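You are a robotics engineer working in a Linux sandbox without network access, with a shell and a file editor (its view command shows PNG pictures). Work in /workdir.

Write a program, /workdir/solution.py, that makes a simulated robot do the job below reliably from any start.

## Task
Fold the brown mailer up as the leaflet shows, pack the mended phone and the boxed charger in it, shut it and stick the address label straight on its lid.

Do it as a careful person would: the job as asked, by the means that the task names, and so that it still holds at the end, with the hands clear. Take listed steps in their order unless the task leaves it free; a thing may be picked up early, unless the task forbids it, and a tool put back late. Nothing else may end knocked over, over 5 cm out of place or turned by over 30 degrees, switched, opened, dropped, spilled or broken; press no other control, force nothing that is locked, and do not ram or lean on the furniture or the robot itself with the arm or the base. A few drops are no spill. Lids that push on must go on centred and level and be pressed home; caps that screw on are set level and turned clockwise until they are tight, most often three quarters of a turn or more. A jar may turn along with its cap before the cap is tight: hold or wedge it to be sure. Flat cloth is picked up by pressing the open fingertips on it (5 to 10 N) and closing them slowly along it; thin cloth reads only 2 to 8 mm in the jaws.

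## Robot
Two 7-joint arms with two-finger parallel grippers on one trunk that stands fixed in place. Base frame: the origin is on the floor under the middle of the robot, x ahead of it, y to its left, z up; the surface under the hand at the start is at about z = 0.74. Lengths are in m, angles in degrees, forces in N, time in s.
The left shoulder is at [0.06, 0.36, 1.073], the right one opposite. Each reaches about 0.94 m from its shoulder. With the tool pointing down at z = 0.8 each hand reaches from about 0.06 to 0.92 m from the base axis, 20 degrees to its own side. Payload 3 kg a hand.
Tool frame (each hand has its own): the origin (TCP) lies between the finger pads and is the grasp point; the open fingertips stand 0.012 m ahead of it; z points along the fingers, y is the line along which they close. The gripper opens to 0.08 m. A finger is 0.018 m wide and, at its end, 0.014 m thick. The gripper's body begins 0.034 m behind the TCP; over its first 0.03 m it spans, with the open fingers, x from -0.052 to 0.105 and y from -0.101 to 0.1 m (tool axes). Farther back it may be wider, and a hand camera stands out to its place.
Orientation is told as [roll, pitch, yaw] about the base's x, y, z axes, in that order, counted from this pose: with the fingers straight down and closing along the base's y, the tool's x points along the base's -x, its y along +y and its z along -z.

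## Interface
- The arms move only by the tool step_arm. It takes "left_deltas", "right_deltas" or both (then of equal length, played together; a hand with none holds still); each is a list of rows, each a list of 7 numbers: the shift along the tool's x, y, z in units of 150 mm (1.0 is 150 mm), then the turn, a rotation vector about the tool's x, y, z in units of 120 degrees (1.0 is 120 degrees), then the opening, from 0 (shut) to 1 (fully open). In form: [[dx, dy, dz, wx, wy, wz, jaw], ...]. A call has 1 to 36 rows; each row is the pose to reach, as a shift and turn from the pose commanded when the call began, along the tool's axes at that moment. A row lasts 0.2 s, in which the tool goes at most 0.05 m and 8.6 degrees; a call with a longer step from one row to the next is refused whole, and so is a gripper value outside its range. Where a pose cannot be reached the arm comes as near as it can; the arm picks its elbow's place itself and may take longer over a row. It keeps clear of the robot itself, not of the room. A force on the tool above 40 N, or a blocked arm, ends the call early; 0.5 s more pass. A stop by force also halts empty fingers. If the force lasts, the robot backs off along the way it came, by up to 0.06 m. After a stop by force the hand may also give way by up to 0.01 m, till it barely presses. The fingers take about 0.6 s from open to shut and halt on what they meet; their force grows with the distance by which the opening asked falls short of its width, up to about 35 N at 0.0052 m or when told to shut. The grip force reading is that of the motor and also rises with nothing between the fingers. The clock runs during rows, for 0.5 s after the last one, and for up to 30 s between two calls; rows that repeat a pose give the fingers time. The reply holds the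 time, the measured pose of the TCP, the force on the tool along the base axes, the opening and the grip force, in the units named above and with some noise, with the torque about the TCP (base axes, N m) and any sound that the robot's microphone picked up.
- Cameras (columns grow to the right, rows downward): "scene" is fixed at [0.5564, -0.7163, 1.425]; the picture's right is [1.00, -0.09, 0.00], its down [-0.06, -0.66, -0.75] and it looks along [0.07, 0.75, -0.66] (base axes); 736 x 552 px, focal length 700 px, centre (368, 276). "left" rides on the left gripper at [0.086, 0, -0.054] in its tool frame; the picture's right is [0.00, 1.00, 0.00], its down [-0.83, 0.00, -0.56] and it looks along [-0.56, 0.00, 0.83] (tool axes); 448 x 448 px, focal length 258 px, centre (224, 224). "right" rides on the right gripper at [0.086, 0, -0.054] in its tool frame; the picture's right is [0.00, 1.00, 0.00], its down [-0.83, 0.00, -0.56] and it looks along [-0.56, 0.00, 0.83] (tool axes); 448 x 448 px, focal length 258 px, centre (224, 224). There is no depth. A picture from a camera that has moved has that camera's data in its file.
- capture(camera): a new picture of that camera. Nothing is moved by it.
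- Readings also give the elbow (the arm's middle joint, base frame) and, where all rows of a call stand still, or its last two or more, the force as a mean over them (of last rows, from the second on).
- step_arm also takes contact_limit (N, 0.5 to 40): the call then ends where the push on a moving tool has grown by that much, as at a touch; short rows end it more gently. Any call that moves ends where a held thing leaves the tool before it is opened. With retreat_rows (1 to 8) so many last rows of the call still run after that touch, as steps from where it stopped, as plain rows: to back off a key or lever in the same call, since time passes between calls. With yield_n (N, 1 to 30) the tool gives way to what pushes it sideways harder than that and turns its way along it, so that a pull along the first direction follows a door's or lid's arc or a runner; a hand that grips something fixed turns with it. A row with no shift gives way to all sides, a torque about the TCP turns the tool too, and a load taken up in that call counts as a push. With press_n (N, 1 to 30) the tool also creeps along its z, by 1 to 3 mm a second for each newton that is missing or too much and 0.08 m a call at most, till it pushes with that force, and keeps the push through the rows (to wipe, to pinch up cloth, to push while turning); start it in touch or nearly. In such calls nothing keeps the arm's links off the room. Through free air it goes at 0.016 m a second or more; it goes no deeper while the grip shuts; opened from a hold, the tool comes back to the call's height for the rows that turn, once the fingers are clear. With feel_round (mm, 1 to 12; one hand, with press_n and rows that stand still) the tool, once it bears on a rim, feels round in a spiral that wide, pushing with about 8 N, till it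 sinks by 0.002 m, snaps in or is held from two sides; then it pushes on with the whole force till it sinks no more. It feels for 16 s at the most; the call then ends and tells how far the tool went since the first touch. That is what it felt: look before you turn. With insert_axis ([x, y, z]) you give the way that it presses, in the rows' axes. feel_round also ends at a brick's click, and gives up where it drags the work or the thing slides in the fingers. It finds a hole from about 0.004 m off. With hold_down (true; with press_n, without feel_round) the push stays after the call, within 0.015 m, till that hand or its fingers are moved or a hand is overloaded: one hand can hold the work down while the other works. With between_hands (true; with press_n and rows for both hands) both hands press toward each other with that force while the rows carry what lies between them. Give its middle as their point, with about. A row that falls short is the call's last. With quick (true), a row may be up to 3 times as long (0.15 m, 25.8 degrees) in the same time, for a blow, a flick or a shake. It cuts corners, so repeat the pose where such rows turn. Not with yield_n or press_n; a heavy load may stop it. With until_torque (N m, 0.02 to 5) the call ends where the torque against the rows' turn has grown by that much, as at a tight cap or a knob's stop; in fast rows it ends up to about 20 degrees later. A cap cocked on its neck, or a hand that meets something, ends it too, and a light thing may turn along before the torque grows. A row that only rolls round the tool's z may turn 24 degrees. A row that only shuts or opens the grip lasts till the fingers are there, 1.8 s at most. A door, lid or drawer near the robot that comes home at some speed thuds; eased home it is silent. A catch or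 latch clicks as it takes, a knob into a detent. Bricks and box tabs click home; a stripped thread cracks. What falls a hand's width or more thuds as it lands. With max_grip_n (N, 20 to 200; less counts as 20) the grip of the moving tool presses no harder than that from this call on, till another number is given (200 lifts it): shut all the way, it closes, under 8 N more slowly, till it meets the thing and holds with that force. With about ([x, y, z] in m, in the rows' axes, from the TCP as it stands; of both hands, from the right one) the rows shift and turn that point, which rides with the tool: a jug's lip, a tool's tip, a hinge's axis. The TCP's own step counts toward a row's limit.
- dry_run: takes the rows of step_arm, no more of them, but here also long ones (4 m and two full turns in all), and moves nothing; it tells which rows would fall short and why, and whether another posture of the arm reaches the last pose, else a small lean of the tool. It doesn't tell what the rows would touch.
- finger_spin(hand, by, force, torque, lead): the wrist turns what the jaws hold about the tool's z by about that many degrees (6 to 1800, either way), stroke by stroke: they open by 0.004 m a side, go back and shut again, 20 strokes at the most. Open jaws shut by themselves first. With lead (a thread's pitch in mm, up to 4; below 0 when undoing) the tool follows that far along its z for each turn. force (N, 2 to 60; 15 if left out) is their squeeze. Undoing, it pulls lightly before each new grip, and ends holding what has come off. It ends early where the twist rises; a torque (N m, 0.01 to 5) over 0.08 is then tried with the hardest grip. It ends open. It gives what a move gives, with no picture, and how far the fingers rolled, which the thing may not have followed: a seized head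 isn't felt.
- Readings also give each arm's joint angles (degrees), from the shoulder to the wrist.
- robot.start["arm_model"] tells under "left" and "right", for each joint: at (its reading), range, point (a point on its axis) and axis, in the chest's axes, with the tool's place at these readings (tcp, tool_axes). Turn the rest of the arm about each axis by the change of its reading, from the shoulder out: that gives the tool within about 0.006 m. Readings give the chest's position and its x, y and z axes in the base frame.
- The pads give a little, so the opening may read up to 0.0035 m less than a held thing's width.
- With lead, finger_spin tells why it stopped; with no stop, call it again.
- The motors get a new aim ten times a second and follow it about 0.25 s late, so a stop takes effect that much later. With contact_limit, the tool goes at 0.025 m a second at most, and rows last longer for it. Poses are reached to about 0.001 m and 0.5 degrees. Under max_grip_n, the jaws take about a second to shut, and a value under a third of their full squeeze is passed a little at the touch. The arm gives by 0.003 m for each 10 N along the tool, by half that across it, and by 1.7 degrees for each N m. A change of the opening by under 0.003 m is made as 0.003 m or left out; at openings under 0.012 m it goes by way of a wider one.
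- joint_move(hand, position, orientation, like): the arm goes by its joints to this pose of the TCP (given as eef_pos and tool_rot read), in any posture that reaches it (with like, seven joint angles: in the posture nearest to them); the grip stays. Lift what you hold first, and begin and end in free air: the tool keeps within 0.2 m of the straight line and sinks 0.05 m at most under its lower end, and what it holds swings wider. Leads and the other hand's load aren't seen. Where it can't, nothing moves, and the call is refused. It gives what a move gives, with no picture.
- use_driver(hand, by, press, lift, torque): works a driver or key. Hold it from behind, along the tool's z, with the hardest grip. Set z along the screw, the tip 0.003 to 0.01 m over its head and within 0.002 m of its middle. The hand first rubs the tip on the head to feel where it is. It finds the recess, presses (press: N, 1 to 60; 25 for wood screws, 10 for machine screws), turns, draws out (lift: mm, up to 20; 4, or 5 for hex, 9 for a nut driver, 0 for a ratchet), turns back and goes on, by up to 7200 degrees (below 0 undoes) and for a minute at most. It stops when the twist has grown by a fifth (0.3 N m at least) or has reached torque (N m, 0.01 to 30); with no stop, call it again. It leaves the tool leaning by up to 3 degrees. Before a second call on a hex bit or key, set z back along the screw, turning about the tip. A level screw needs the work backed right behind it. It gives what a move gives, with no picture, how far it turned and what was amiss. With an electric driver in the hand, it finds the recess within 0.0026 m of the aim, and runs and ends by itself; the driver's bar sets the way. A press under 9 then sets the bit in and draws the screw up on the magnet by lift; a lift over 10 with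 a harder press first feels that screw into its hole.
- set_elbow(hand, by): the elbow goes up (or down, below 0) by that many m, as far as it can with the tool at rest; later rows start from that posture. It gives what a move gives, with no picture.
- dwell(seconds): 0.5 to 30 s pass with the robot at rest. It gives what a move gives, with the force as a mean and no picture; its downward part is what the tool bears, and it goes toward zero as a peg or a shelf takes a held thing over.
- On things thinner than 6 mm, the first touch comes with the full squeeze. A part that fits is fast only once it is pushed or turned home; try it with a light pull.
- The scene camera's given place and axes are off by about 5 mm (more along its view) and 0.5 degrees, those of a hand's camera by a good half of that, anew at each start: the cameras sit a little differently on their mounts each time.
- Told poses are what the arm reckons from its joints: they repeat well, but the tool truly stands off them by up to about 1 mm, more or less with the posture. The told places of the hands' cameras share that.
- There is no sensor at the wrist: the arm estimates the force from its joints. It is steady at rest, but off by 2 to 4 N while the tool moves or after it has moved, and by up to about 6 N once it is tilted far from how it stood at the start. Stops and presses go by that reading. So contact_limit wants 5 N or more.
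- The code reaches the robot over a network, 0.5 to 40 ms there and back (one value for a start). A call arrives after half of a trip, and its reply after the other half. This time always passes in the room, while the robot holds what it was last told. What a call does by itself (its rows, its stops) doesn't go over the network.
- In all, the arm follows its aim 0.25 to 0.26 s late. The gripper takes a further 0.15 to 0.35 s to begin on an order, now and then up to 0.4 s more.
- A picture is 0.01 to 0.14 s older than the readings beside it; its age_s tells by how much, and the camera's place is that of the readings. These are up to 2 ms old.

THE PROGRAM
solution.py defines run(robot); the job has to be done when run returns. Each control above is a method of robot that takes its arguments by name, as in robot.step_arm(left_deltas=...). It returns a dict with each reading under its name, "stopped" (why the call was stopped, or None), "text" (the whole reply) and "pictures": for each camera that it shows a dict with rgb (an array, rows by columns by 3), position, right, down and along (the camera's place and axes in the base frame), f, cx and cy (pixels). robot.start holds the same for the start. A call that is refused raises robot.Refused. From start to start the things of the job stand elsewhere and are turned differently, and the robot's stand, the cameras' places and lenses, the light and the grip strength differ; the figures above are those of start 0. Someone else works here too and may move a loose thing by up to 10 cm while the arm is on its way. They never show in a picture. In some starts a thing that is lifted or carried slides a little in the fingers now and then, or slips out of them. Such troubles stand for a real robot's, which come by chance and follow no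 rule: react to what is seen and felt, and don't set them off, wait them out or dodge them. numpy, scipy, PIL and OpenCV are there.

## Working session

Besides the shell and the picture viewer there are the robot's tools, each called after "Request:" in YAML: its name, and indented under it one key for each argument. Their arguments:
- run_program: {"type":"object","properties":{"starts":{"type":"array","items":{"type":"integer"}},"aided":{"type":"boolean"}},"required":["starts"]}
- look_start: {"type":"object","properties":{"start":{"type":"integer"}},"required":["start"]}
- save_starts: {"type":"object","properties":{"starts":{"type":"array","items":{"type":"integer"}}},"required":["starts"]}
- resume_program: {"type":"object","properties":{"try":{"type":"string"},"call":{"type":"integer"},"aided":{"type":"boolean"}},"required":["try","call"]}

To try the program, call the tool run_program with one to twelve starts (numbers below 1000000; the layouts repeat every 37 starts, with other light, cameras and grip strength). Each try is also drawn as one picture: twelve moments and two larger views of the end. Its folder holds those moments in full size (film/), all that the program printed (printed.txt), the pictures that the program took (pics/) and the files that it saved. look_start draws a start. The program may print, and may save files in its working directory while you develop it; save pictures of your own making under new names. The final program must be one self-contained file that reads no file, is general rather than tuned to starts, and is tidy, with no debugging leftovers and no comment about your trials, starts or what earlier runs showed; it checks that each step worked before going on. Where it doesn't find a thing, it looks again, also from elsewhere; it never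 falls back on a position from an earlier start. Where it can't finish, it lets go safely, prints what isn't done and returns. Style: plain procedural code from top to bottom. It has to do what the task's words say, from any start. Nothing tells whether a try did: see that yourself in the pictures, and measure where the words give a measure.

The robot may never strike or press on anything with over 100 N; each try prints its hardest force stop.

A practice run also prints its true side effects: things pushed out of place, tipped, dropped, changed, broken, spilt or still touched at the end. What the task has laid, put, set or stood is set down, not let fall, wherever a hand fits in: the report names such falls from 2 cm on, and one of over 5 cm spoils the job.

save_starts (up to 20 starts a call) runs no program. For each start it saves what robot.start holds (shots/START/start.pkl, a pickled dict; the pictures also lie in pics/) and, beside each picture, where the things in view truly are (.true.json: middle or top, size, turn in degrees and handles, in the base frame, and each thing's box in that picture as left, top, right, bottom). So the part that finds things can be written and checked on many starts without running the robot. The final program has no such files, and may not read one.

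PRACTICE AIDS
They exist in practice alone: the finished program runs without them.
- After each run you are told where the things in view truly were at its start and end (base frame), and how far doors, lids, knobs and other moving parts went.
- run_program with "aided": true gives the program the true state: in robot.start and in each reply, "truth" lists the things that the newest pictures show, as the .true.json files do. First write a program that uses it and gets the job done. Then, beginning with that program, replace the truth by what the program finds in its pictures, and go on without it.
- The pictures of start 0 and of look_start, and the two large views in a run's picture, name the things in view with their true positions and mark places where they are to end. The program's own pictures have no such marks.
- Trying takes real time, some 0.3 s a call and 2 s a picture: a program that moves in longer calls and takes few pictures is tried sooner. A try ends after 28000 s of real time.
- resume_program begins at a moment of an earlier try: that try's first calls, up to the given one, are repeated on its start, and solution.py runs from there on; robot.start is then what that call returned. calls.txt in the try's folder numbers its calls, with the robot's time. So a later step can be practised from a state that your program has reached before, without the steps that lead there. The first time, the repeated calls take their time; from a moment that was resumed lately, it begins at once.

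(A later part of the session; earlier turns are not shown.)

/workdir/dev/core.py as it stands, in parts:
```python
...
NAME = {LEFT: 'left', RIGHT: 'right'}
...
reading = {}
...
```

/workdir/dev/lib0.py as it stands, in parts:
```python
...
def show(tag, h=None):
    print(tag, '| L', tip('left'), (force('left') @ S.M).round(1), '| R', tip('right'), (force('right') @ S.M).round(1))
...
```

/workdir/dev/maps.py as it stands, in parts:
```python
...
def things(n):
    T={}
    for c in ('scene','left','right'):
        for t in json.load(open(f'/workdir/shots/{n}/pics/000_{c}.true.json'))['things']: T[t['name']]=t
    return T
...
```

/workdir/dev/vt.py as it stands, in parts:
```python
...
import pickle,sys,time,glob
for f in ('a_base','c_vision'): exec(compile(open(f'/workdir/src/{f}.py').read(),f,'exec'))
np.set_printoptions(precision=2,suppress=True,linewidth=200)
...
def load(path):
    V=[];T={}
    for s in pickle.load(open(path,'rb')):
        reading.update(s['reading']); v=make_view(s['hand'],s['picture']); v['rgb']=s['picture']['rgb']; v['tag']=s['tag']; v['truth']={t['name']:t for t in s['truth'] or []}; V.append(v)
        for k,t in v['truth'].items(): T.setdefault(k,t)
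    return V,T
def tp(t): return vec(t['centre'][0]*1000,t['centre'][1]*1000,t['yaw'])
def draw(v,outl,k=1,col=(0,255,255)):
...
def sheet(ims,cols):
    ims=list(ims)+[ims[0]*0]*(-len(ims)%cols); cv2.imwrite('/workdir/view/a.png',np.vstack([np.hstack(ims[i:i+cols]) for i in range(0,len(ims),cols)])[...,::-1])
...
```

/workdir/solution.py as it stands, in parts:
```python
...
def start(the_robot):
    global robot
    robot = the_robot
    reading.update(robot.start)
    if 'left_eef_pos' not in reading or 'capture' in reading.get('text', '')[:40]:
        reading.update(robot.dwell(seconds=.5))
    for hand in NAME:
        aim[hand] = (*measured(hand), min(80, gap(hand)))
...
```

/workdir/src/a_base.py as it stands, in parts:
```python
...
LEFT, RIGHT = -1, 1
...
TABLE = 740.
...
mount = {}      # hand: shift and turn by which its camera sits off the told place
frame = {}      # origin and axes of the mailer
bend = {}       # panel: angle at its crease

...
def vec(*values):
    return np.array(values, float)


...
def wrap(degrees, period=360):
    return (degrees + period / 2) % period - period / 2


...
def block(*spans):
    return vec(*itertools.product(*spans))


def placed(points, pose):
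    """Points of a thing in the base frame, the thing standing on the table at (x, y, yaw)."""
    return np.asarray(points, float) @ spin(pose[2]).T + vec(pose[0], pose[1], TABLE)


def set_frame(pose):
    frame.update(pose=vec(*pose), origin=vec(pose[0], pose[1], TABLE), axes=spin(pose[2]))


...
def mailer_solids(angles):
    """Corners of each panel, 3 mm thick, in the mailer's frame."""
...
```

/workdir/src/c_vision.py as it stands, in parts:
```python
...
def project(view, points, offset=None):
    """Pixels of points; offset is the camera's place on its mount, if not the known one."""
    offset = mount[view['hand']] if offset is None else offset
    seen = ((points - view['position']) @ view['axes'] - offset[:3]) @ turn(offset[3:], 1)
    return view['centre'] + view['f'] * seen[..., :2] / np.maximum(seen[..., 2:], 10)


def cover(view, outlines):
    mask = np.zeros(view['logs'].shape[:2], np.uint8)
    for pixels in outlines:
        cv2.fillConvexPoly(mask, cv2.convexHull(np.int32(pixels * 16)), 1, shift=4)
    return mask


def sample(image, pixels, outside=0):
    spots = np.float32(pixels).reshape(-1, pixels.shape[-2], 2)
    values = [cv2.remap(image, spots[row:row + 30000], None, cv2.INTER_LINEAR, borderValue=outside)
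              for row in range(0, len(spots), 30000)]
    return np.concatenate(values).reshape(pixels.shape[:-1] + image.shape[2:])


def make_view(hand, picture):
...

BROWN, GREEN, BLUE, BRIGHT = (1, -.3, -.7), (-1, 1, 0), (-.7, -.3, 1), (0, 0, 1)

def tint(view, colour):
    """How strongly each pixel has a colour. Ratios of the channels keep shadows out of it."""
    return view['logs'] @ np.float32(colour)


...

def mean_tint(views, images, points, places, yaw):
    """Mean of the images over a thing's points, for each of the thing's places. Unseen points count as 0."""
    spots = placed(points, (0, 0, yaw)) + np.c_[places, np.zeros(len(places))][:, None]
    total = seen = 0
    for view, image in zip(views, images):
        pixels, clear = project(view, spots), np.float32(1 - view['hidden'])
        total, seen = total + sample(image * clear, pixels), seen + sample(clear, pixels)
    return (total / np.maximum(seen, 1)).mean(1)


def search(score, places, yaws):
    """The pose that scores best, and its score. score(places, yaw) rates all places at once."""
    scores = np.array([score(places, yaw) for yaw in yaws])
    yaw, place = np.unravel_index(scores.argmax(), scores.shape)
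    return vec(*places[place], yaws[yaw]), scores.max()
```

```bash
cd /workdir
sed -n '/^def lift_edge/,/^def flip_back/p' runs/036_start2/solution.py; sed -n '/^def run/,$p' runs/036_start2/solution.py; cut -c1-150 runs/036_start2/printed.txt | sed 's/ | d=/ /;s/dyaw=//;s/tilt=//;s/  */ /g;s/sw.*//' | head -50; sed -n '/^def run/,$p' runs/047_start2/solution.py
```

```text
def lift_edge(hand, pusher, length, bite=3., run_up=9):
    """Bring a flat panel up to 48 degrees by the friction of a fingertip on its free edge.

    pusher(out, z) is the hand's pose with the fingertip that far out from the crease and at that height.
    """
    travel(hand, pusher(length + run_up, 8))
    floor = 8 - touch_down(hand, 14) + .6
    go(hand, pusher(length + run_up, floor), pusher(length + 6, floor))
    go(hand, pusher(length - bite, floor), step=3)
    state('in')
    go(hand, *[pusher((length - bite) * cos(a), floor + (length - bite) * sin(a)) for a in range(6, 49, 6)])
    state('48')


def fold_front_wall():
    def pusher(out, z):
        return at(RIGHT, (30, -51.5 - out, z), 0, finger=(0, -13))
    def on_wall(angle, radius, drop=0):
        return pusher(radius * cos(angle) + 1.5 * sin(angle), 1.5 + radius * sin(angle) - 1.5 * cos(angle) - drop)
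    stand_clear(RIGHT)
    pin(LEFT, (38, 55, 3), lean=22, newtons=25)
    lift_edge(RIGHT, pusher, 58, bite=4)
    go(RIGHT, pusher(15, 41), step=5)
    go(RIGHT, pusher(68, 30), step=10)
    state('rest')
    true_frame()
    pin(LEFT, (38, 112, 3), lean=22, newtons=25)
    go(RIGHT, on_wall(22, 66, 10), *[on_wall(a, 56, 10) for a in range(25, 91, 5)])
    state('90')
    go(RIGHT, *[on_wall(a, 53, (a - 95) / 15) for a in range(95, 141, 5)])
    state('140', 'fw lfe rfe')
    level = aim[RIGHT][0][2]
    go(RIGHT, *[raised(on_wall(a, 53), level - on_wall(a, 53)[0][2]) for a in np.linspace(140, 160, 14)], *[(None, None, None)] * 16, press_n=30, hold_down=True)
    state('164', 'fw lfe rfe')
    go(RIGHT, *[on_wall(a, 50) for a in range(140, 59, -10)])
    state('rest')


def flip_back_ear(side):
def run(the_robot):
    start(Counted(the_robot, 77))
    try:
        true_frame(); fold_front_wall()
        stand_clear(RIGHT); true_frame(); mark('ears'); grip_front_wall(LEFT); true_frame(); fold_front_ear(RIGHT); let_go(LEFT)
        stand_clear(LEFT); true_frame(); grip_front_wall(RIGHT); true_frame(); fold_front_ear(LEFT); let_go(RIGHT)
        stand_clear(RIGHT); true_frame(); mark('side'); pin_side(LEFT); true_frame()
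        flip_inner_wall(RIGHT); stand_clear(LEFT); true_frame(); raise_back_wall(); true_frame(); pin_side(LEFT); true_frame(); lift_outer_wall(RIGHT); stand_clear(RIGHT); true_frame(); mark('hold'); hold_back_wall(); true_frame(); bend_lid_back(); mark('lock'); true_frame(); lock_side(RIGHT)
    except Trouble as t: print("TROUBLE", t)
in: lbea=88 rbea=88 (1,-0,1) 0 0 | L[-6 -6 25] R[-1 -9 -1] 
48: fwa=45 lbea=88 rbea=88 (1,1,1) 0 0 | L[-6 -4 25] R[ 3 -11 0] 
rest: fwa=33 lbea=88 rbea=88 (1,2,1) 0 0 | L[-5 -3 24] 
90: fwa=88 lbea=88 rbea=88 (0,0,2) 0 1 | L[-4 -7 24] R[ 0 -5 0] 
140: fwa=139 lfea=-4 rfea=-4 (1,2,3) 1 2 | L[-3 -2 23] R[ 2 -12 5] 
164: fwa=164 lfea=-79 rfea=-79 (1,3,1) 1 0 | L[-3 1 24] R[ 7 -16 32] 
rest: fwa=92 lbea=88 lfea=-38 rbea=88 rfea=-38 (1,3,2) 1 0 | L[-4 0 26] 
== ears @123
45: fwa=84 lbea=88 lfea=-38 rbea=88 rfea=70 (0,0,2) 0 0 | L[-2 -2 19] 
115: fwa=83 lfea=-38 rbea=88 rfea=139 (0,0,2) 0 0 | L[-2 -3 20] 
closed: fwa=83 lbea=88 lfea=-38 rbea=88 rfea=138 (0,0,2) 0 0 | L[-1 -3 19] 
squeezed: fwa=84 lbea=88 lfea=-38 rbea=88 rfea=172 (-0,-1,2) -1 0 | L[-5 -3 20] R[2 6 0] 
rest: fwa=84 lbea=88 lfea=-38 rbea=88 rfea=94 (1,-1,2) -1 0 | L[-4 -3 19] 
45: fwa=84 lbea=88 lfea=69 rbea=88 rfea=94 (0,0,2) -1 0 | L[-1 -3 -1] R[ 0 -3 20] 
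115: fwa=84 lbea=88 lfea=139 rbea=88 rfea=94 (0,0,2) -1 0 | R[ 0 -3 19] 
closed: fwa=84 lbea=88 lfea=138 rbea=88 rfea=94 (0,0,2) -1 0 | R[ 1 -3 19] 
squeezed: fwa=84 lbea=88 lfea=172 rbea=88 rfea=94 (0,0,2) 0 0 | L[-6 1 -1] R[ 4 -4 20] 
rest: fwa=84 lbea=88 lfea=93 rbea=88 rfea=94 (0,0,2) 0 0 | R[ 3 -3 20] 
== side @185
in: fwa=84 lbea=88 lfea=93 rbea=88 rfea=94 (0,0,2) 0 0 | L[-5 -3 21] R[ 4 -1 -2] 
48: fwa=84 lbea=88 lfea=93 rbea=88 rfea=94 riwa=32 rwto=15 (0,0,1) 0 0 | L[-7 -4 23] R[ 6 -2 2] 
90: fwa=84 lbea=88 lfea=93 rbea=88 rfea=94 riwa=80 rwto=9 (0,0,1) 0 0 | L[-6 -4 23] R[4 0 3] 
170: fwa=84 lbea=88 lfea=93 rbea=88 rfea=94 riwa=155 rwto=25 (0,0,1) 0 0 | L[-5 -3 22] R[-2 -3 30] 
on: fwa=84 lbea=88 lfea=93 rbea=88 rfea=94 riwa=155 rwto=25 (0,0,1) 0 0 | L[0 2 3] R[-2 -4 31] 
55: fwa=84 lbea=90 lfea=93 rbea=88 rfea=94 riwa=155 rwto=25 (-0,-2,1) 1 0 | L[0 3 3] R[-2 -3 30] 
90: bwa=93 fwa=84 lbea=91 lfea=93 rbea=88 rfea=94 riwa=155 rwto=25 (-0,-2,1) 1 0 | L[-1 -6 12] R[-2 -2 30] 
held: bwa=93 lbea=91 lfea=93 rbea=88 rfea=94 riwa=155 rwto=25 (-0,-2,1) 1 0 | L[-3 -7 18] R[-1 -2 30] 
rest: lbea=87 lfea=93 rbea=88 rfea=94 riwa=155 rwto=25 (-0,-1,1) 1 0 | L[-1 -3 -1] R[-1 -4 31] 
in: bwa=48 fwa=84 lbea=87 lfea=93 rbea=88 rfea=94 riwa=101 rwto=11 (0,0,1) 0 0 | L[-3 -5 20] R[ 6 -2 -1] 
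48: bwa=48 fwa=84 lbea=87 lfea=93 rbea=88 rfea=94 riwa=94 rowa=47 rwto=12 (0,1,1) 0 0 | L[-3 -5 21] R[ 4 -1 0] 
90: bwa=48 fwa=84 lbea=87 lfea=93 rbea=88 rfea=94 riwa=92 rowa=89 rwto=9 (0,1,2) 0 0 | L[-3 -5 21] 
rest: bwa=47 fwa=84 lbea=87 lfea=93 rbea=88 rfea=94 riwa=92 rowa=46 rwto=10 (1,1,1) 0 0 | L[-3 -5 22] R[-3 -1 -1] 
== hold @261
touch: bwa=47 fwa=84 lbea=88 lfea=93 rfea=94 riwa=92 rowa=46 rwto=10 (-1,-1,1) 0 0 | 
90: bwa=93 fwa=84 lbea=91 lfea=93 riwa=92 rwto=10 (-1,0,1) 0 0 | L[-2 -1 17] 
held: bwa=93 fwa=84 lbea=91 lfea=93 riwa=92 rwto=10 (-1,0,1) 0 0 | L[-2 -1 19] 
lid: bwa=93 lbea=87 lfea=93 li=-99 rbea=88 riwa=92 rowa=46 rwto=10 (5,9,1) 6 0 | L[ 1 -2 17] R[-2 2 4] 
rest: lbea=87 lfea=93 li=-51 rbea=88 rfea=94 riwa=92 rwto=10 (5,9,1) 6 0 | L[ 1 -2 18] 
== lock @283
90: bwa=93 fwa=84 lbea=87 lfea=93 rfea=94 riwa=92 rowa=89 rwto=10 (0,0,2) 0 0 | L[-1 -3 19] R[ 4 1 -1] 
230: bwa=92 fwa=84 lbea=87 lfea=93 li=-51 rfea=94 riwa=124 rowa=90 rwto=16 (0,0,1) 0 0 | L[ 0 -2 19] 
268: bwa=92 fwa=84 lbea=87 lfea=93 li=-51 rfea=90 riwa=129 rowa=90 rwto=38 (0,0,1) 0 0 | L[ 0 -1 19] R[-8 -2 9] 
squeezed: bwa=92 fwa=84 lbea=87 lfea=93 li=-51 rfea=90 riwa=125 rowa=90 rwto=49 (0,0,1) 0 0 | L[ 0 -1 19] R[-5 0 5] 
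pressed: bwa=92 fwa=84 lbea=86 lfea=93 li=-51 rfea=90 riwa=123 rowa=90 rwto=52 (1,-0,1) 0 0 | L[ 0 -3 19] R[-4 0 1] 
rest: fwa=84 lbea=86 lfea=93 rfea=90 riwa=122 rowa=90 rwto=39 (1,-0,2) 0 0 | L[ 0 -2 18] R[-1 1 -3] 
def run(the_robot):
    start(Counted(the_robot, 261))
    try:
        true_frame()
        hold_back_wall()
        travel(RIGHT, at(RIGHT,(50,-52.6,38),0,(12,-10),opening=40)); jaws(RIGHT,0); let_go(RIGHT)
        mark('held'); true_frame()
        lock_side(RIGHT)
        mark('locked'); true_frame()
        pin_wall_top(RIGHT)
        go(LEFT, raised(aim[LEFT], 40))
        mark('left'); true_frame()
        flip_inner_wall(LEFT)
        lift_outer_wall(LEFT)
        mark('lock'); true_frame()
        lock_side(LEFT)
        mark('wings'); true_frame()
        crease_wing(LEFT)
        travel(LEFT, at(LEFT,(200,-60,200),-90),240)
        go(RIGHT,raised(aim[RIGHT],10)); stand_clear(RIGHT); pin_wall_top(LEFT)
        mark('wing2'); true_frame()
        crease_wing(RIGHT)
        mark('tuck'); true_frame()
        crease_tuck(RIGHT)
    except Trouble as t: print("TROUBLE", t)
```

```bash
cd /workdir; python3 - <<'E'
s=open('src/c_vision.py').read()
s=s[:s.index('def mean_tint')]
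s+='''def search(views, marks, around, span, step, yaws):
    """The pose near a place at which a thing's marks show best, and how well they show.

    Each mark is (points of the thing, colour, weight). Points that no view shows count as nothing.
    """
    layers = []
    for points, colour, weight in marks:
        images = [tint(view, colour) for view in views]
        layers.append([np.dstack([np.clip(image - np.percentile(image[view['hidden'] == 0], 35), -.4, .4), image * 0 + 1])
                       * np.float32(1 - view['hidden'])[..., None] for view, image in zip(views, images)])
    for _ in range(2):
        places = block(*[middle + np.arange(-(reach // step), reach // step + 1) * step for middle, reach in zip(around, span)], [0])
        scores = np.zeros((len(yaws), len(places)))
        for (points, _, weight), images in zip(marks, layers):
            for index, yaw in enumerate(yaws):
                spots = places[:, None] + placed(points, (0, 0, yaw))
                sums = sum(sample(image, project(view, spots)) for view, image in zip(views, images))
                scores[index] += weight * (sums[..., 0] / np.maximum(sums[..., 1], 1)).mean(1)
        yaw, place = np.unravel_index(scores.argmax(), scores.shape)
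        pose = vec(*places[place, :2], yaws[yaw])
        around, span, step = pose, (1.5 * step, 1.5 * step), step / 4
        yaws = pose[2] + (yaws[1] - yaws[0]) * np.linspace(-1, 1, 9)
    return pose, scores.max()
'''
open('src/c_vision.py','w').write(s)
s=open('src/a_base.py').read()
s=s.replace('''def placed(''','''def patch(xs, ys, z=0, step=12):
    """Points spread over a level rectangle."""
    return block(*[np.linspace(*span, 2 + int(abs(span[1] - span[0]) / step)) for span in (xs, ys)], [z])


def border(width, length, z=0, step=12):
    points = patch((-width / 2, width / 2), (-length / 2, length / 2), z, step)
    return points[(abs(points[:, 0]) == width / 2) | (abs(points[:, 1]) == length / 2)]


def placed(''')
open('src/a_base.py','w').write(s)
E
cat > /tmp/t1.py <<'E'
ims=[]
for s in (1,8,15,28):
    V,T=load(f'runs/054_start{s}/shots.pkl')
    for n,z,w,h in (('mended phone',17,50,80),('boxed charger',19,50,80),('address label',75,90,130)):
        v=V[1] if 'label' in n else V[-5] if len(V)>2 and 0 else V[0]
        X,Y=np.meshgrid(np.linspace(-w,w,220),np.linspace(h,-h,352)); P=placed(np.dstack([X,Y,X*0+z]),tp(T[n])); im=sample(v['rgb'],project(v,P)); ims.append(im)
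sheet(ims,6)
E
python3 dev/vt.py "$(cat /tmp/t1.py)"
```

```text
(no output)
```

View /workdir/view/a.png

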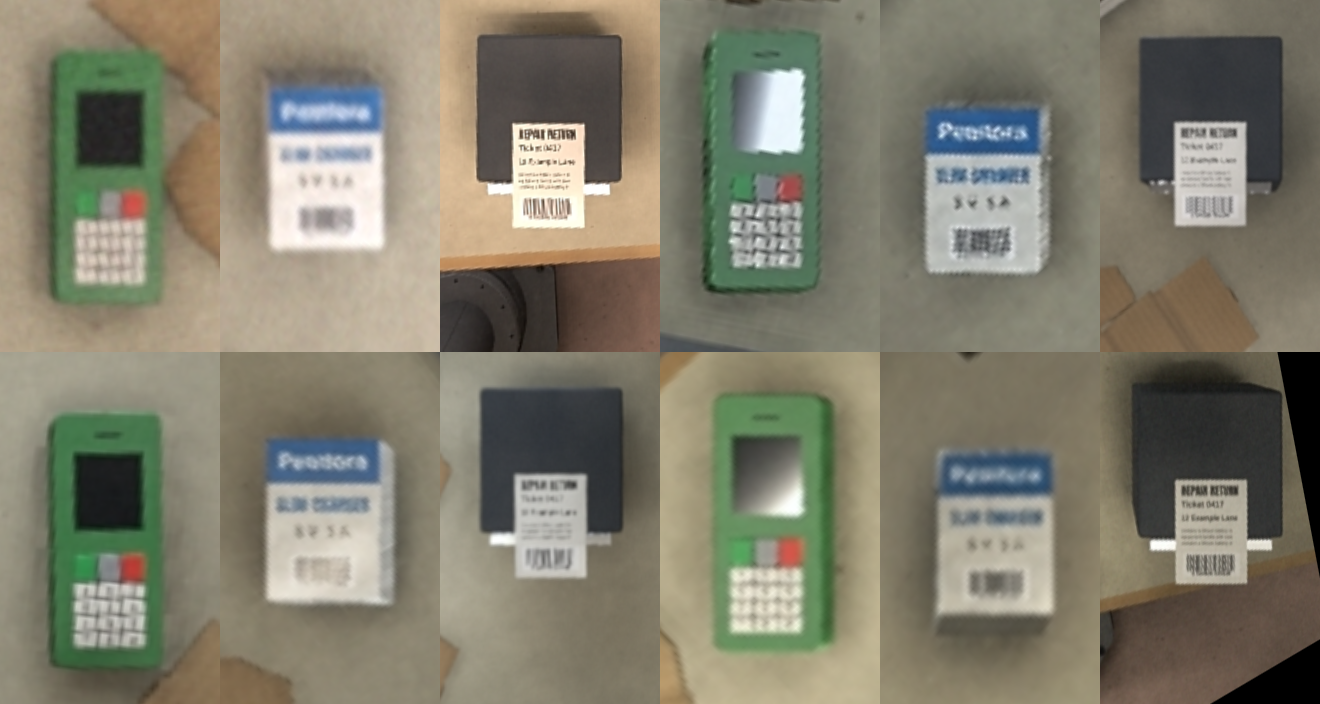

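```bash
cd /workdir; cat > src/d_find.py <<'E'


# ---------------------------------------------------------------- finding things

PHONE = dict(name='phone', size=(49, 116, 17), colour=GREEN, least=.3,
             marks=[(border(42, 106, 17), GREEN, 1), (border(84, 150), GREEN, -1), (border(84, 150), BLUE, -.7)])
CHARGER = dict(name='charger', size=(52, 74, 19), colour=BLUE, least=.3,
               marks=[(patch((-21, 21), (20, 33), 19), BLUE, 1), (border(44, 66, 19), BRIGHT, .5),
                      (border(80, 102), BLUE, -1), (border(80, 102), BRIGHT, -.3)])
LABEL = dict(name='label', size=(58, 76, 75), colour=BRIGHT, least=.4,
             marks=[(border(52, 70, 75), BRIGHT, 1), (patch((-50, 50), (46, 96), 75, 20), BRIGHT, -.5),
                    (block((-50, -36, 36, 50), (2, 15, 30), [75]), BRIGHT, -.5)])
MAT = dict(name='mat', least=.12, marks=[(border(158, 278, 12, 25), BLUE, 1), (border(194, 314, 0, 25), BLUE, -1)])
BENCH = (600, 0), (290, 540)


def find(views, thing, around, span):
    """Pose of a thing that lies within a span of a place, or None."""
    pose, score = search(views, thing['marks'], around, span, 8, np.arange(0, 360, 15))
    if score < thing['least']:
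        return None
    if 'size' not in thing:
        return pose
    width, length, height = thing['size']
    solid = block((-width / 2, width / 2), (-length / 2, length / 2), (height if thing is LABEL else 0, height))
    return fit(views, thing['colour'], lambda values: [[project(view, placed(solid, values))] for view in views],
               pose, (4, 4, 4), (4, 3, 3))[0]


def search_mailer(views, around, span, yaws):
    rng = np.random.default_rng(0)
    corners = [solid[rng.integers(len(solid), size=(int(np.ptp(solid, axis=0).sum() / 14), 3))] for solid in mailer_solids(bend)]
    points = np.concatenate(corners).mean(1)
    return search(views, [(points, BROWN, 1)], around, span, 16, yaws)[0]


def calibrate(views):
    """Find the flat mailer and, from the several views of it, how the cameras sit on their mounts."""
    def outlines(values):
        solids = [placed(solid, values) for solid in mailer_solids(bend)]
        return [[project(view, solid, values[3:9] if view['hand'] == LEFT else values[9:]) for solid in solids] for view in views]
    values, found = fit(views, BROWN, outlines, np.r_[frame['pose'], np.zeros(12)], [30, 30, 10] + [3, 3, 3, .35, .35, .35] * 2)
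    if found > .7:
        set_frame(values[:3])
        mount.update({LEFT: values[3:9], RIGHT: values[9:]})
    return found > .7


def fit_mailer(views, pose):
    """Pose of the mailer and angles of its loose panels, and the share of its rim that the views show."""
    loose = [panel for panel in bend if panel not in locked]
    def outlines(values):
        solids = [placed(solid, values) for solid in mailer_solids({**bend, **dict(zip(loose, values[3:]))})]
        return [[project(view, solid) for solid in solids] for view in views]
    values, found = fit(views, BROWN, outlines, [*pose, *map(bend.get, loose)], [10, 10, 5] + [5] * len(loose))
    return values[:3], dict(zip(loose, values[3:])), found


def search_bend(views, pose, panel):
    """The angle of a panel with which the mailer covers the brown in the views best."""
    angles = np.arange(-120 if panel == 'lid' else -40, 141, 5)
    scores = -abs(angles - bend[panel]) / 20
    for view in views:
        def covered(angle):
            solids = mailer_solids({**bend, panel: angle})
            return cover(view, [project(view, placed(solid, pose)) for solid in solids])
        image, clear, mask = tint(view, BROWN), view['hidden'] == 0, covered(bend[panel])
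        ring = cv2.dilate(mask, np.ones((31, 31), np.uint8)) - mask
        if (mask * clear).any() and (ring * clear).any():
            middle = (np.median(image[clear & (mask > 0)]) + np.median(image[clear & (ring > 0)])) / 2
            image = np.clip(image - middle, -.1, .1) * clear
            scores += [(image * covered(angle)).sum() for angle in angles]
    return float(angles[scores.argmax()])


def measure_mailer(views, changed=()):
    """Bring the mailer's frame and angles up to date. Tells whether the views showed it well."""
    pose, angles, found = fit_mailer(views, frame['pose'])
    if found < .6:
        again = fit_mailer(views, search_mailer(views, pose, (128, 128), pose[2] + np.arange(-50, 51, 10)))
        pose, angles, found = max((pose, angles, found), again, key=lambda result: result[2])
    if changed:
        for panel in changed:
            bend[panel] = search_bend(views, pose, panel)
        pose, angles, found = fit_mailer(views, pose)
    if found > .5:
        set_frame(pose)
        bend.update(angles)
    return found > .5


# ---------------------------------------------------------------- room on the table

CELL, CORNER = 4, vec(200, -640)
GRID = np.dstack(np.meshgrid(CORNER[0] + CELL * np.arange(210), CORNER[1] + CELL * np.arange(320), [TABLE], indexing='ij'))


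def shade(solids):
    """The cells of the table under some convex solids."""
    mask = np.zeros(GRID.shape[:2], np.uint8)
    for solid in solids:
        cv2.fillConvexPoly(mask, cv2.convexHull(np.int32((solid[:, 1::-1] - CORNER[::-1]) / CELL * 16)), 1, shift=4)
    return mask


def distance_from(mask):
    """For each cell, how far it lies outside of the masked ones."""
    return CELL * (cv2.distanceTransform(1 - mask, cv2.DIST_L2, 5) - cv2.distanceTransform(mask, cv2.DIST_L2, 5))


def clearance(distances, points, places, yaw):
    """The least distance of a thing's points, for each of its places."""
    spots = np.asarray(places, float)[:, None, :2] + placed(points, (0, 0, yaw))[:, :2]
    return sample(distances, (spots - CORNER)[..., ::-1] / CELL, -99).min(1)


def body(thing, pose, margin=0):
    width, length, height = thing['size']
    return placed(block((-width / 2 - margin, width / 2 + margin), (-length / 2 - margin, length / 2 + margin), (0, height)), pose)


def map_table(views, label, mat, things):
    """Note the table's front edge and how far each cell lies from low and from tall things that must stay."""
    feeder = placed(block((-62, 62), (-18, 106), (0, 75)), label)
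    low = [] if mat is None else [placed(block((-85, 85), (-145, 145), (0, 14)), mat)]
    known = [feeder, body(LABEL, label), *low, *[body(thing, pose) for thing, pose in things]]
    known += [placed(solid, frame['pose']) for solid in mailer_solids(bend)]
    lines, brown = np.zeros(GRID.shape[:2], np.uint8), []
    for view in views:
        pixels = project(view, GRID)
        unclear = view['hidden'] | cv2.dilate(cover(view, [project(view, solid) for solid in known]), np.ones((17, 17), np.uint8))
        clear = sample(unclear, pixels, 1) == 0
        sharp = abs(cv2.GaussianBlur(view['logs'], (0, 0), 1) - cv2.GaussianBlur(view['logs'], (0, 0), 2.5)).max(2)
        lines |= clear & (sample(sharp, pixels) > .035)
        image = sample(tint(view, BROWN), pixels)
        brown.append(np.ma.masked_array(np.clip(2 * image - np.roll(image, 3, 0) - np.roll(image, -3, 0), -.2, .2), ~clear))
    rim = np.ma.concatenate(brown, 1).sum(1).filled(0)[:100].argmax()
    lines[:rim + 25] = 0
    count, labels, stats, _ = cv2.connectedComponentsWithStats(lines)
    lines = np.uint8(lines & (stats[:, 2:4].max(1) > 8)[labels])
    tall = np.maximum.accumulate(lines) | shade([feeder])
    room.update(edge=GRID[rim, 0, 0] - 6, tall=distance_from(tall), floor=distance_from(tall | shade(low)))
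E
sed -i "s/^bend = {}       # panel: angle at its crease/bend = {}       # panel: angle at its crease\nlocked = set()  # panels that can no longer move\nroom = {}       # the free space on the table/" src/a_base.py
sed -i "s/for f in ('a_base','c_vision')/for f in ('a_base','c_vision','d_find')/" dev/vt.py
cat > /tmp/t1.py <<'E'
ims=[]
for s in (1,8,15,28):
    V,T=load(f'runs/054_start{s}/shots.pkl'); V=V[:2]; t=time.time(); out=[]
    p=search_mailer(V,(600,0),(240,350),np.arange(0,360,10)); set_frame(p); print(s,'blank',wrap(p-tp(T['brown mailer'])),round(time.time()-t,1)); F={}
    for n,th in (('mended phone',PHONE),('boxed charger',CHARGER),('address label',LABEL),('parts rest',MAT)):
        t=time.time(); sc=search(V,th['marks'],*BENCH,8,np.arange(0,360,15))[1]; F[n]=p=find(V,th,*BENCH); print('  ',n,round(sc,2),wrap(p-tp(T[n])) if n in T and p is not None else p,round(time.time()-t,1)/2)
    set_frame(fit_mailer(V,frame['pose'])[0])
    map_table(V,F['address label'],F['parts rest'],[(PHONE,F['mended phone']),(CHARGER,F['boxed charger'])]); print(room['edge'])
    top=[sample(v['rgb']*(1-v['hidden'][...,None]),project(v,GRID)) for v in V]; im=np.where(top[0].any(2,keepdims=True)&((GRID[...,1:2]>0)|~top[1].any(2,keepdims=True)),*top)
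    im[room['floor']<0,1]=200; im[room['tall']<0,0]=255; im[int((room['edge']-200)/4)]=(0,255,255); ims.append(cv2.resize(im[::-1,::-1],None,fx=2,fy=2))
sheet(ims,2)
E
python3 dev/vt.py "$(cat /tmp/t1.py)"
```

```text
1 blank [-4. -3.  3.] 0.9
   mended phone 0.34 [  -1.07    0.04 -178.38] 2.45
   boxed charger 0.41 [-1.07  2.69 -0.39] 1.8
   address label 0.68 [ 0.92  0.6  -0.64] 1.2
   parts rest 0.18 [ -40.   -1. -180.] 1.75
402.0
8 blank [  3.  -12.    2.5] 0.8
   mended phone 0.27 None 2.45
   boxed charger 0.45 [ 1.6  -5.77  1.38] 2.0
   address label 0.71 [ 2.16 -0.62  0.47] 1.3
   parts rest 0.19 [ -38.   -5. -180.] 1.85Traceback (most recent call last):
  File "/workdir/dev/vt.py", line 22, in <module>
    if __name__=='__main__': exec(sys.argv[1])
                             ~~~~^^^^^^^^^^^^^
  File "<string>", line 8, in <module>
  File "d_find", line 126, in map_table
  File "d_find", line 119, in body
  File "a_base", line 74, in placed
TypeError: 'NoneType' object is not subscriptable
```

View /workdir/view/a.png

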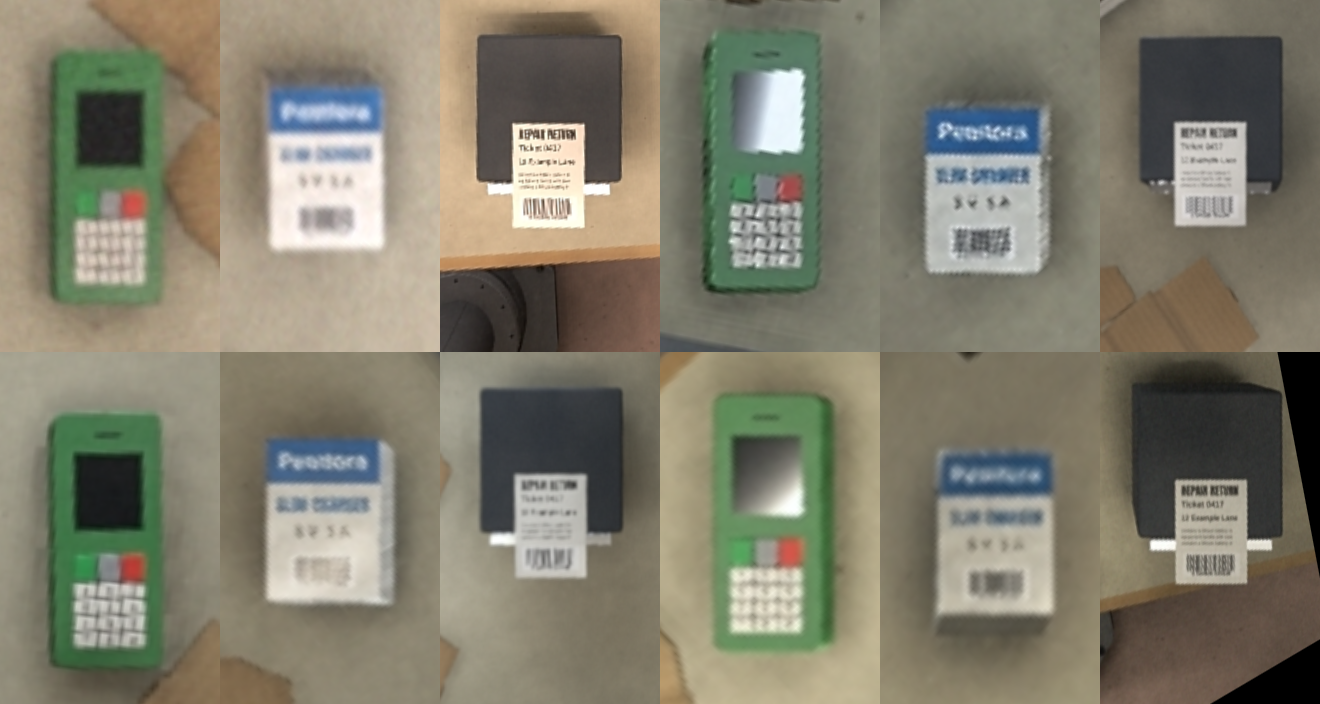

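```bash
cd /workdir; python3 - <<'E'
s=open('src/c_vision.py').read()
s=s.replace("35), -.4, .4), image","35), 0, .5), image").replace("BROWN, GREEN, BLUE, BRIGHT = (1, -.3, -.7), (-1, 1, 0), (-.7, -.3, 1), (0, 0, 1)","BROWN, GREEN, BLUE = (1, -.3, -.7), (-1, 1.3, -.3), (-.7, -.3, 1)\nBRIGHT, DARK = (0, 0, 1), (-.5, 0, 0)")
open('src/c_vision.py','w').write(s)
s=open('src/d_find.py').read()
a=s.index('PHONE = '); b=s.index('BENCH =')
s=s[:a]+'''PHONE = dict(name='phone', size=(49, 116, 17), colour=GREEN, least=.15,
             marks=[(border(42, 106, 17), GREEN, 1), (border(84, 150), GREEN, -.5), (border(84, 150), BLUE, -1)])
CHARGER = dict(name='charger', size=(52, 74, 19), colour=BLUE, least=.3,
               marks=[(patch((-21, 21), (20, 33), 19), BLUE, 1), (border(44, 66, 19), BRIGHT, .5),
                      (border(80, 102), BLUE, -1), (border(80, 102), BRIGHT, -.3)])
LABEL = dict(name='label', size=(58, 76, 75), colour=BRIGHT, least=.4,
             marks=[(border(52, 70, 75), BRIGHT, 1), (patch((-50, 50), (46, 96), 75, 20), DARK, .5),
                    (block((-50, -36, 36, 50), (2, 15, 30), [75]), DARK, .5)])
MAT = dict(name='mat', least=.12, marks=[(border(158, 278, 12, 25), BLUE, 1), (border(194, 314, 0, 25), BLUE, -1)])
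'''+s[b:]
open('src/d_find.py','w').write(s)
s=open('dev/vt.py').read()
s=s.replace("def tp(t)","""def start_views(n):
    sys.path.insert(0,'/workdir/dev'); from maps import things
    S=pickle.load(open(f'/workdir/shots/{n}/start.pkl','rb')); reading.update(S); V=[make_view(h,S['pictures'][NAME[h]]) for h in NAME]
    for v in V: v['rgb']=S['pictures'][NAME[v['hand']]]['rgb']
    return V,things(n)
def tp(t)""")
open('dev/vt.py','w').write(s)
E
cat > /tmp/t2.py <<'E'
for s in range(int(sys.argv[2]),37,2):
    V,T=start_views(s); out=f'{s}:'
    for n,th in (('mended phone',PHONE),('boxed charger',CHARGER),('address label',LABEL)):
        if n not in T: continue
        B=body(th,tp(T[n]),6); vis=max((sample(v['hidden'],project(v,B)[None],1)==0).mean() for v in V)
        if vis<1: continue
        p,sc=search(V,th['marks'],*BENCH,8,np.arange(0,360,15)); e=p-tp(T[n])
        W=[dict(v,hidden=v['hidden']|cover(v,[project(v,B)])) for v in V]; sc2=search(W,th['marks'],*BENCH,8,np.arange(0,360,15))[1]
        out+=f' {n[-5:]} {sc:.2f}/{sc2:.2f} e{np.hypot(*e[:2]):.0f},{wrap(e[2],180):.0f}'
    print(out,flush=True)
E
export OMP_NUM_THREADS=1; python3 dev/vt.py "$(cat /tmp/t2.py)" 0 > /tmp/o0 & python3 dev/vt.py "$(cat /tmp/t2.py)" 1 > /tmp/o1; wait; cat /tmp/o0 /tmp/o1 | sort -n; sed -i 's/; print(s,.blank.*; F={}/; F={}/' /tmp/t1.py; python3 dev/vt.py "$(cat /tmp/t1.py)"
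```

```text
0: phone 0.26/0.13 e6,-0 arger 0.65/0.35 e4,-2 label 0.99/0.58 e3,-1
1: phone 0.47/0.09 e0,1 arger 0.51/0.27 e6,8
2: arger 0.67/0.31 e4,0 label 0.98/0.69 e2,0
3: arger 0.60/0.27 e4,2 label 0.91/0.59 e4,1
4: phone 0.45/0.02 e6,-0 arger 0.54/0.29 e9,4 label 0.95/0.67 e3,-1
5: phone 0.49/0.07 e1,-1 arger 0.59/0.31 e6,4 label 0.91/0.69 e2,-2
6: phone 0.49/0.12 e5,2 arger 0.65/0.24 e2,2 label 0.94/0.63 e4,0
7: phone 0.43/0.15 e4,2 arger 0.65/0.26 e4,-2
8: arger 0.65/0.35 e8,-1
9: arger 0.43/0.27 e5,8 label 0.98/0.70 e4,-0
10: phone 0.41/0.14 e2,0 label 0.93/0.60 e4,2
11: phone 0.41/0.14 e5,0 arger 0.49/0.32 e51,6 label 0.86/0.68 e7,1
12: arger 0.64/0.26 e6,1 label 0.84/0.65 e3,2
13: phone 0.46/0.06 e2,-0 arger 0.52/0.27 e4,5
14: phone 0.47/0.13 e1,-2 arger 0.55/0.25 e6,6
15: phone 0.32/0.12 e3,-0 label 0.96/0.60 e1,-2
16: phone 0.44/0.08 e2,-1 arger 0.64/0.29 e7,1 label 0.97/0.61 e2,1
17: arger 0.55/0.28 e8,-6 label 0.94/0.60 e0,0
18: phone 0.46/0.15 e2,1 arger 0.52/0.25 e7,5 label 0.91/0.67 e7,1
19: arger 0.65/0.36 e5,0
20: phone 0.46/0.01 e5,0 arger 0.54/0.31 e7,2 label 0.91/0.63 e5,4
21: phone 0.44/0.13 e5,-0 arger 0.56/0.28 e13,3 label 0.96/0.69 e4,-1
22: phone 0.49/0.14 e5,1 arger 0.64/0.34 e1,1 label 0.91/0.76 e4,-1
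23: phone 0.31/0.04 e1,0 label 0.88/0.58 e4,-0
24: phone 0.47/0.12 e3,-1 arger 0.65/0.26 e2,-2 label 0.98/0.60 e1,-0
25: phone 0.45/0.09 e2,1
26: arger 0.50/0.30 e3,3
27: phone 0.48/0.12 e3,2 arger 0.59/0.27 e5,3
28: phone 0.48/0.11 e3,0 arger 0.51/0.30 e1,-2
29: phone 0.48/0.04 e6,-0 arger 0.56/0.29 e6,1 label 0.93/0.58 e5,-2
30: phone 0.48/0.13 e5,-0 arger 0.54/0.25 e56,-4 label 0.75/0.61 e10,88
31: arger 0.63/0.29 e7,2 label 0.94/0.64 e3,1
32: arger 0.52/0.28 e3,-0 label 0.94/0.58 e6,-1
33: phone 0.43/0.13 e4,-0 arger 0.48/0.26 e7,2
34: phone 0.43/0.16 e3,-2 arger 0.50/0.26 e4,6 label 0.90/0.62 e2,0
35: phone 0.49/0.14 e2,0 arger 0.59/0.28 e5,6 label 0.88/0.60 e3,0
36: phone 0.41/0.13 e1,-1 arger 0.68/0.29 e1,-2 label 0.92/0.62 e4,-0
   mended phone 0.39 [-1.27  0.23  1.41] 2.25
   boxed charger 0.52 [-1.8   2.49  0.31] 1.8
   address label 0.94 [1.02 1.76 0.09] 1.15
   parts rest 0.15 [   0.   -1. -180.] 1.65
402.0
   mended phone 0.3 [ 2.83 -7.19  0.09] 2.4
   boxed charger 0.58 [ 1.6  -5.77  1.38] 1.85
   address label 0.92 [ 2.16 -0.73  0.5 ] 1.2
   parts rest 0.18 [   4.   -7. -180.] 1.7
358.0
   mended phone 0.28 [ -6.    -0.66 179.43] 2.3
   boxed charger 0.49 [-4.19 -0.41 -0.27] 1.8
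   address label 0.95 [ 1.42 -1.22 -1.13] 1.15
   parts rest 0.18 [  -2.   -1. -180.] 1.75
306.0
   mended phone 0.36 [-2.67  0.38 -0.34] 2.4
   boxed charger 0.6 [-2.98 -0.92  0.99] 1.85
   address label 0.98 [-2.33 -1.37  0.08] 1.25
   parts rest 0.17 [-2.  1.  0.] 1.6
346.0
```

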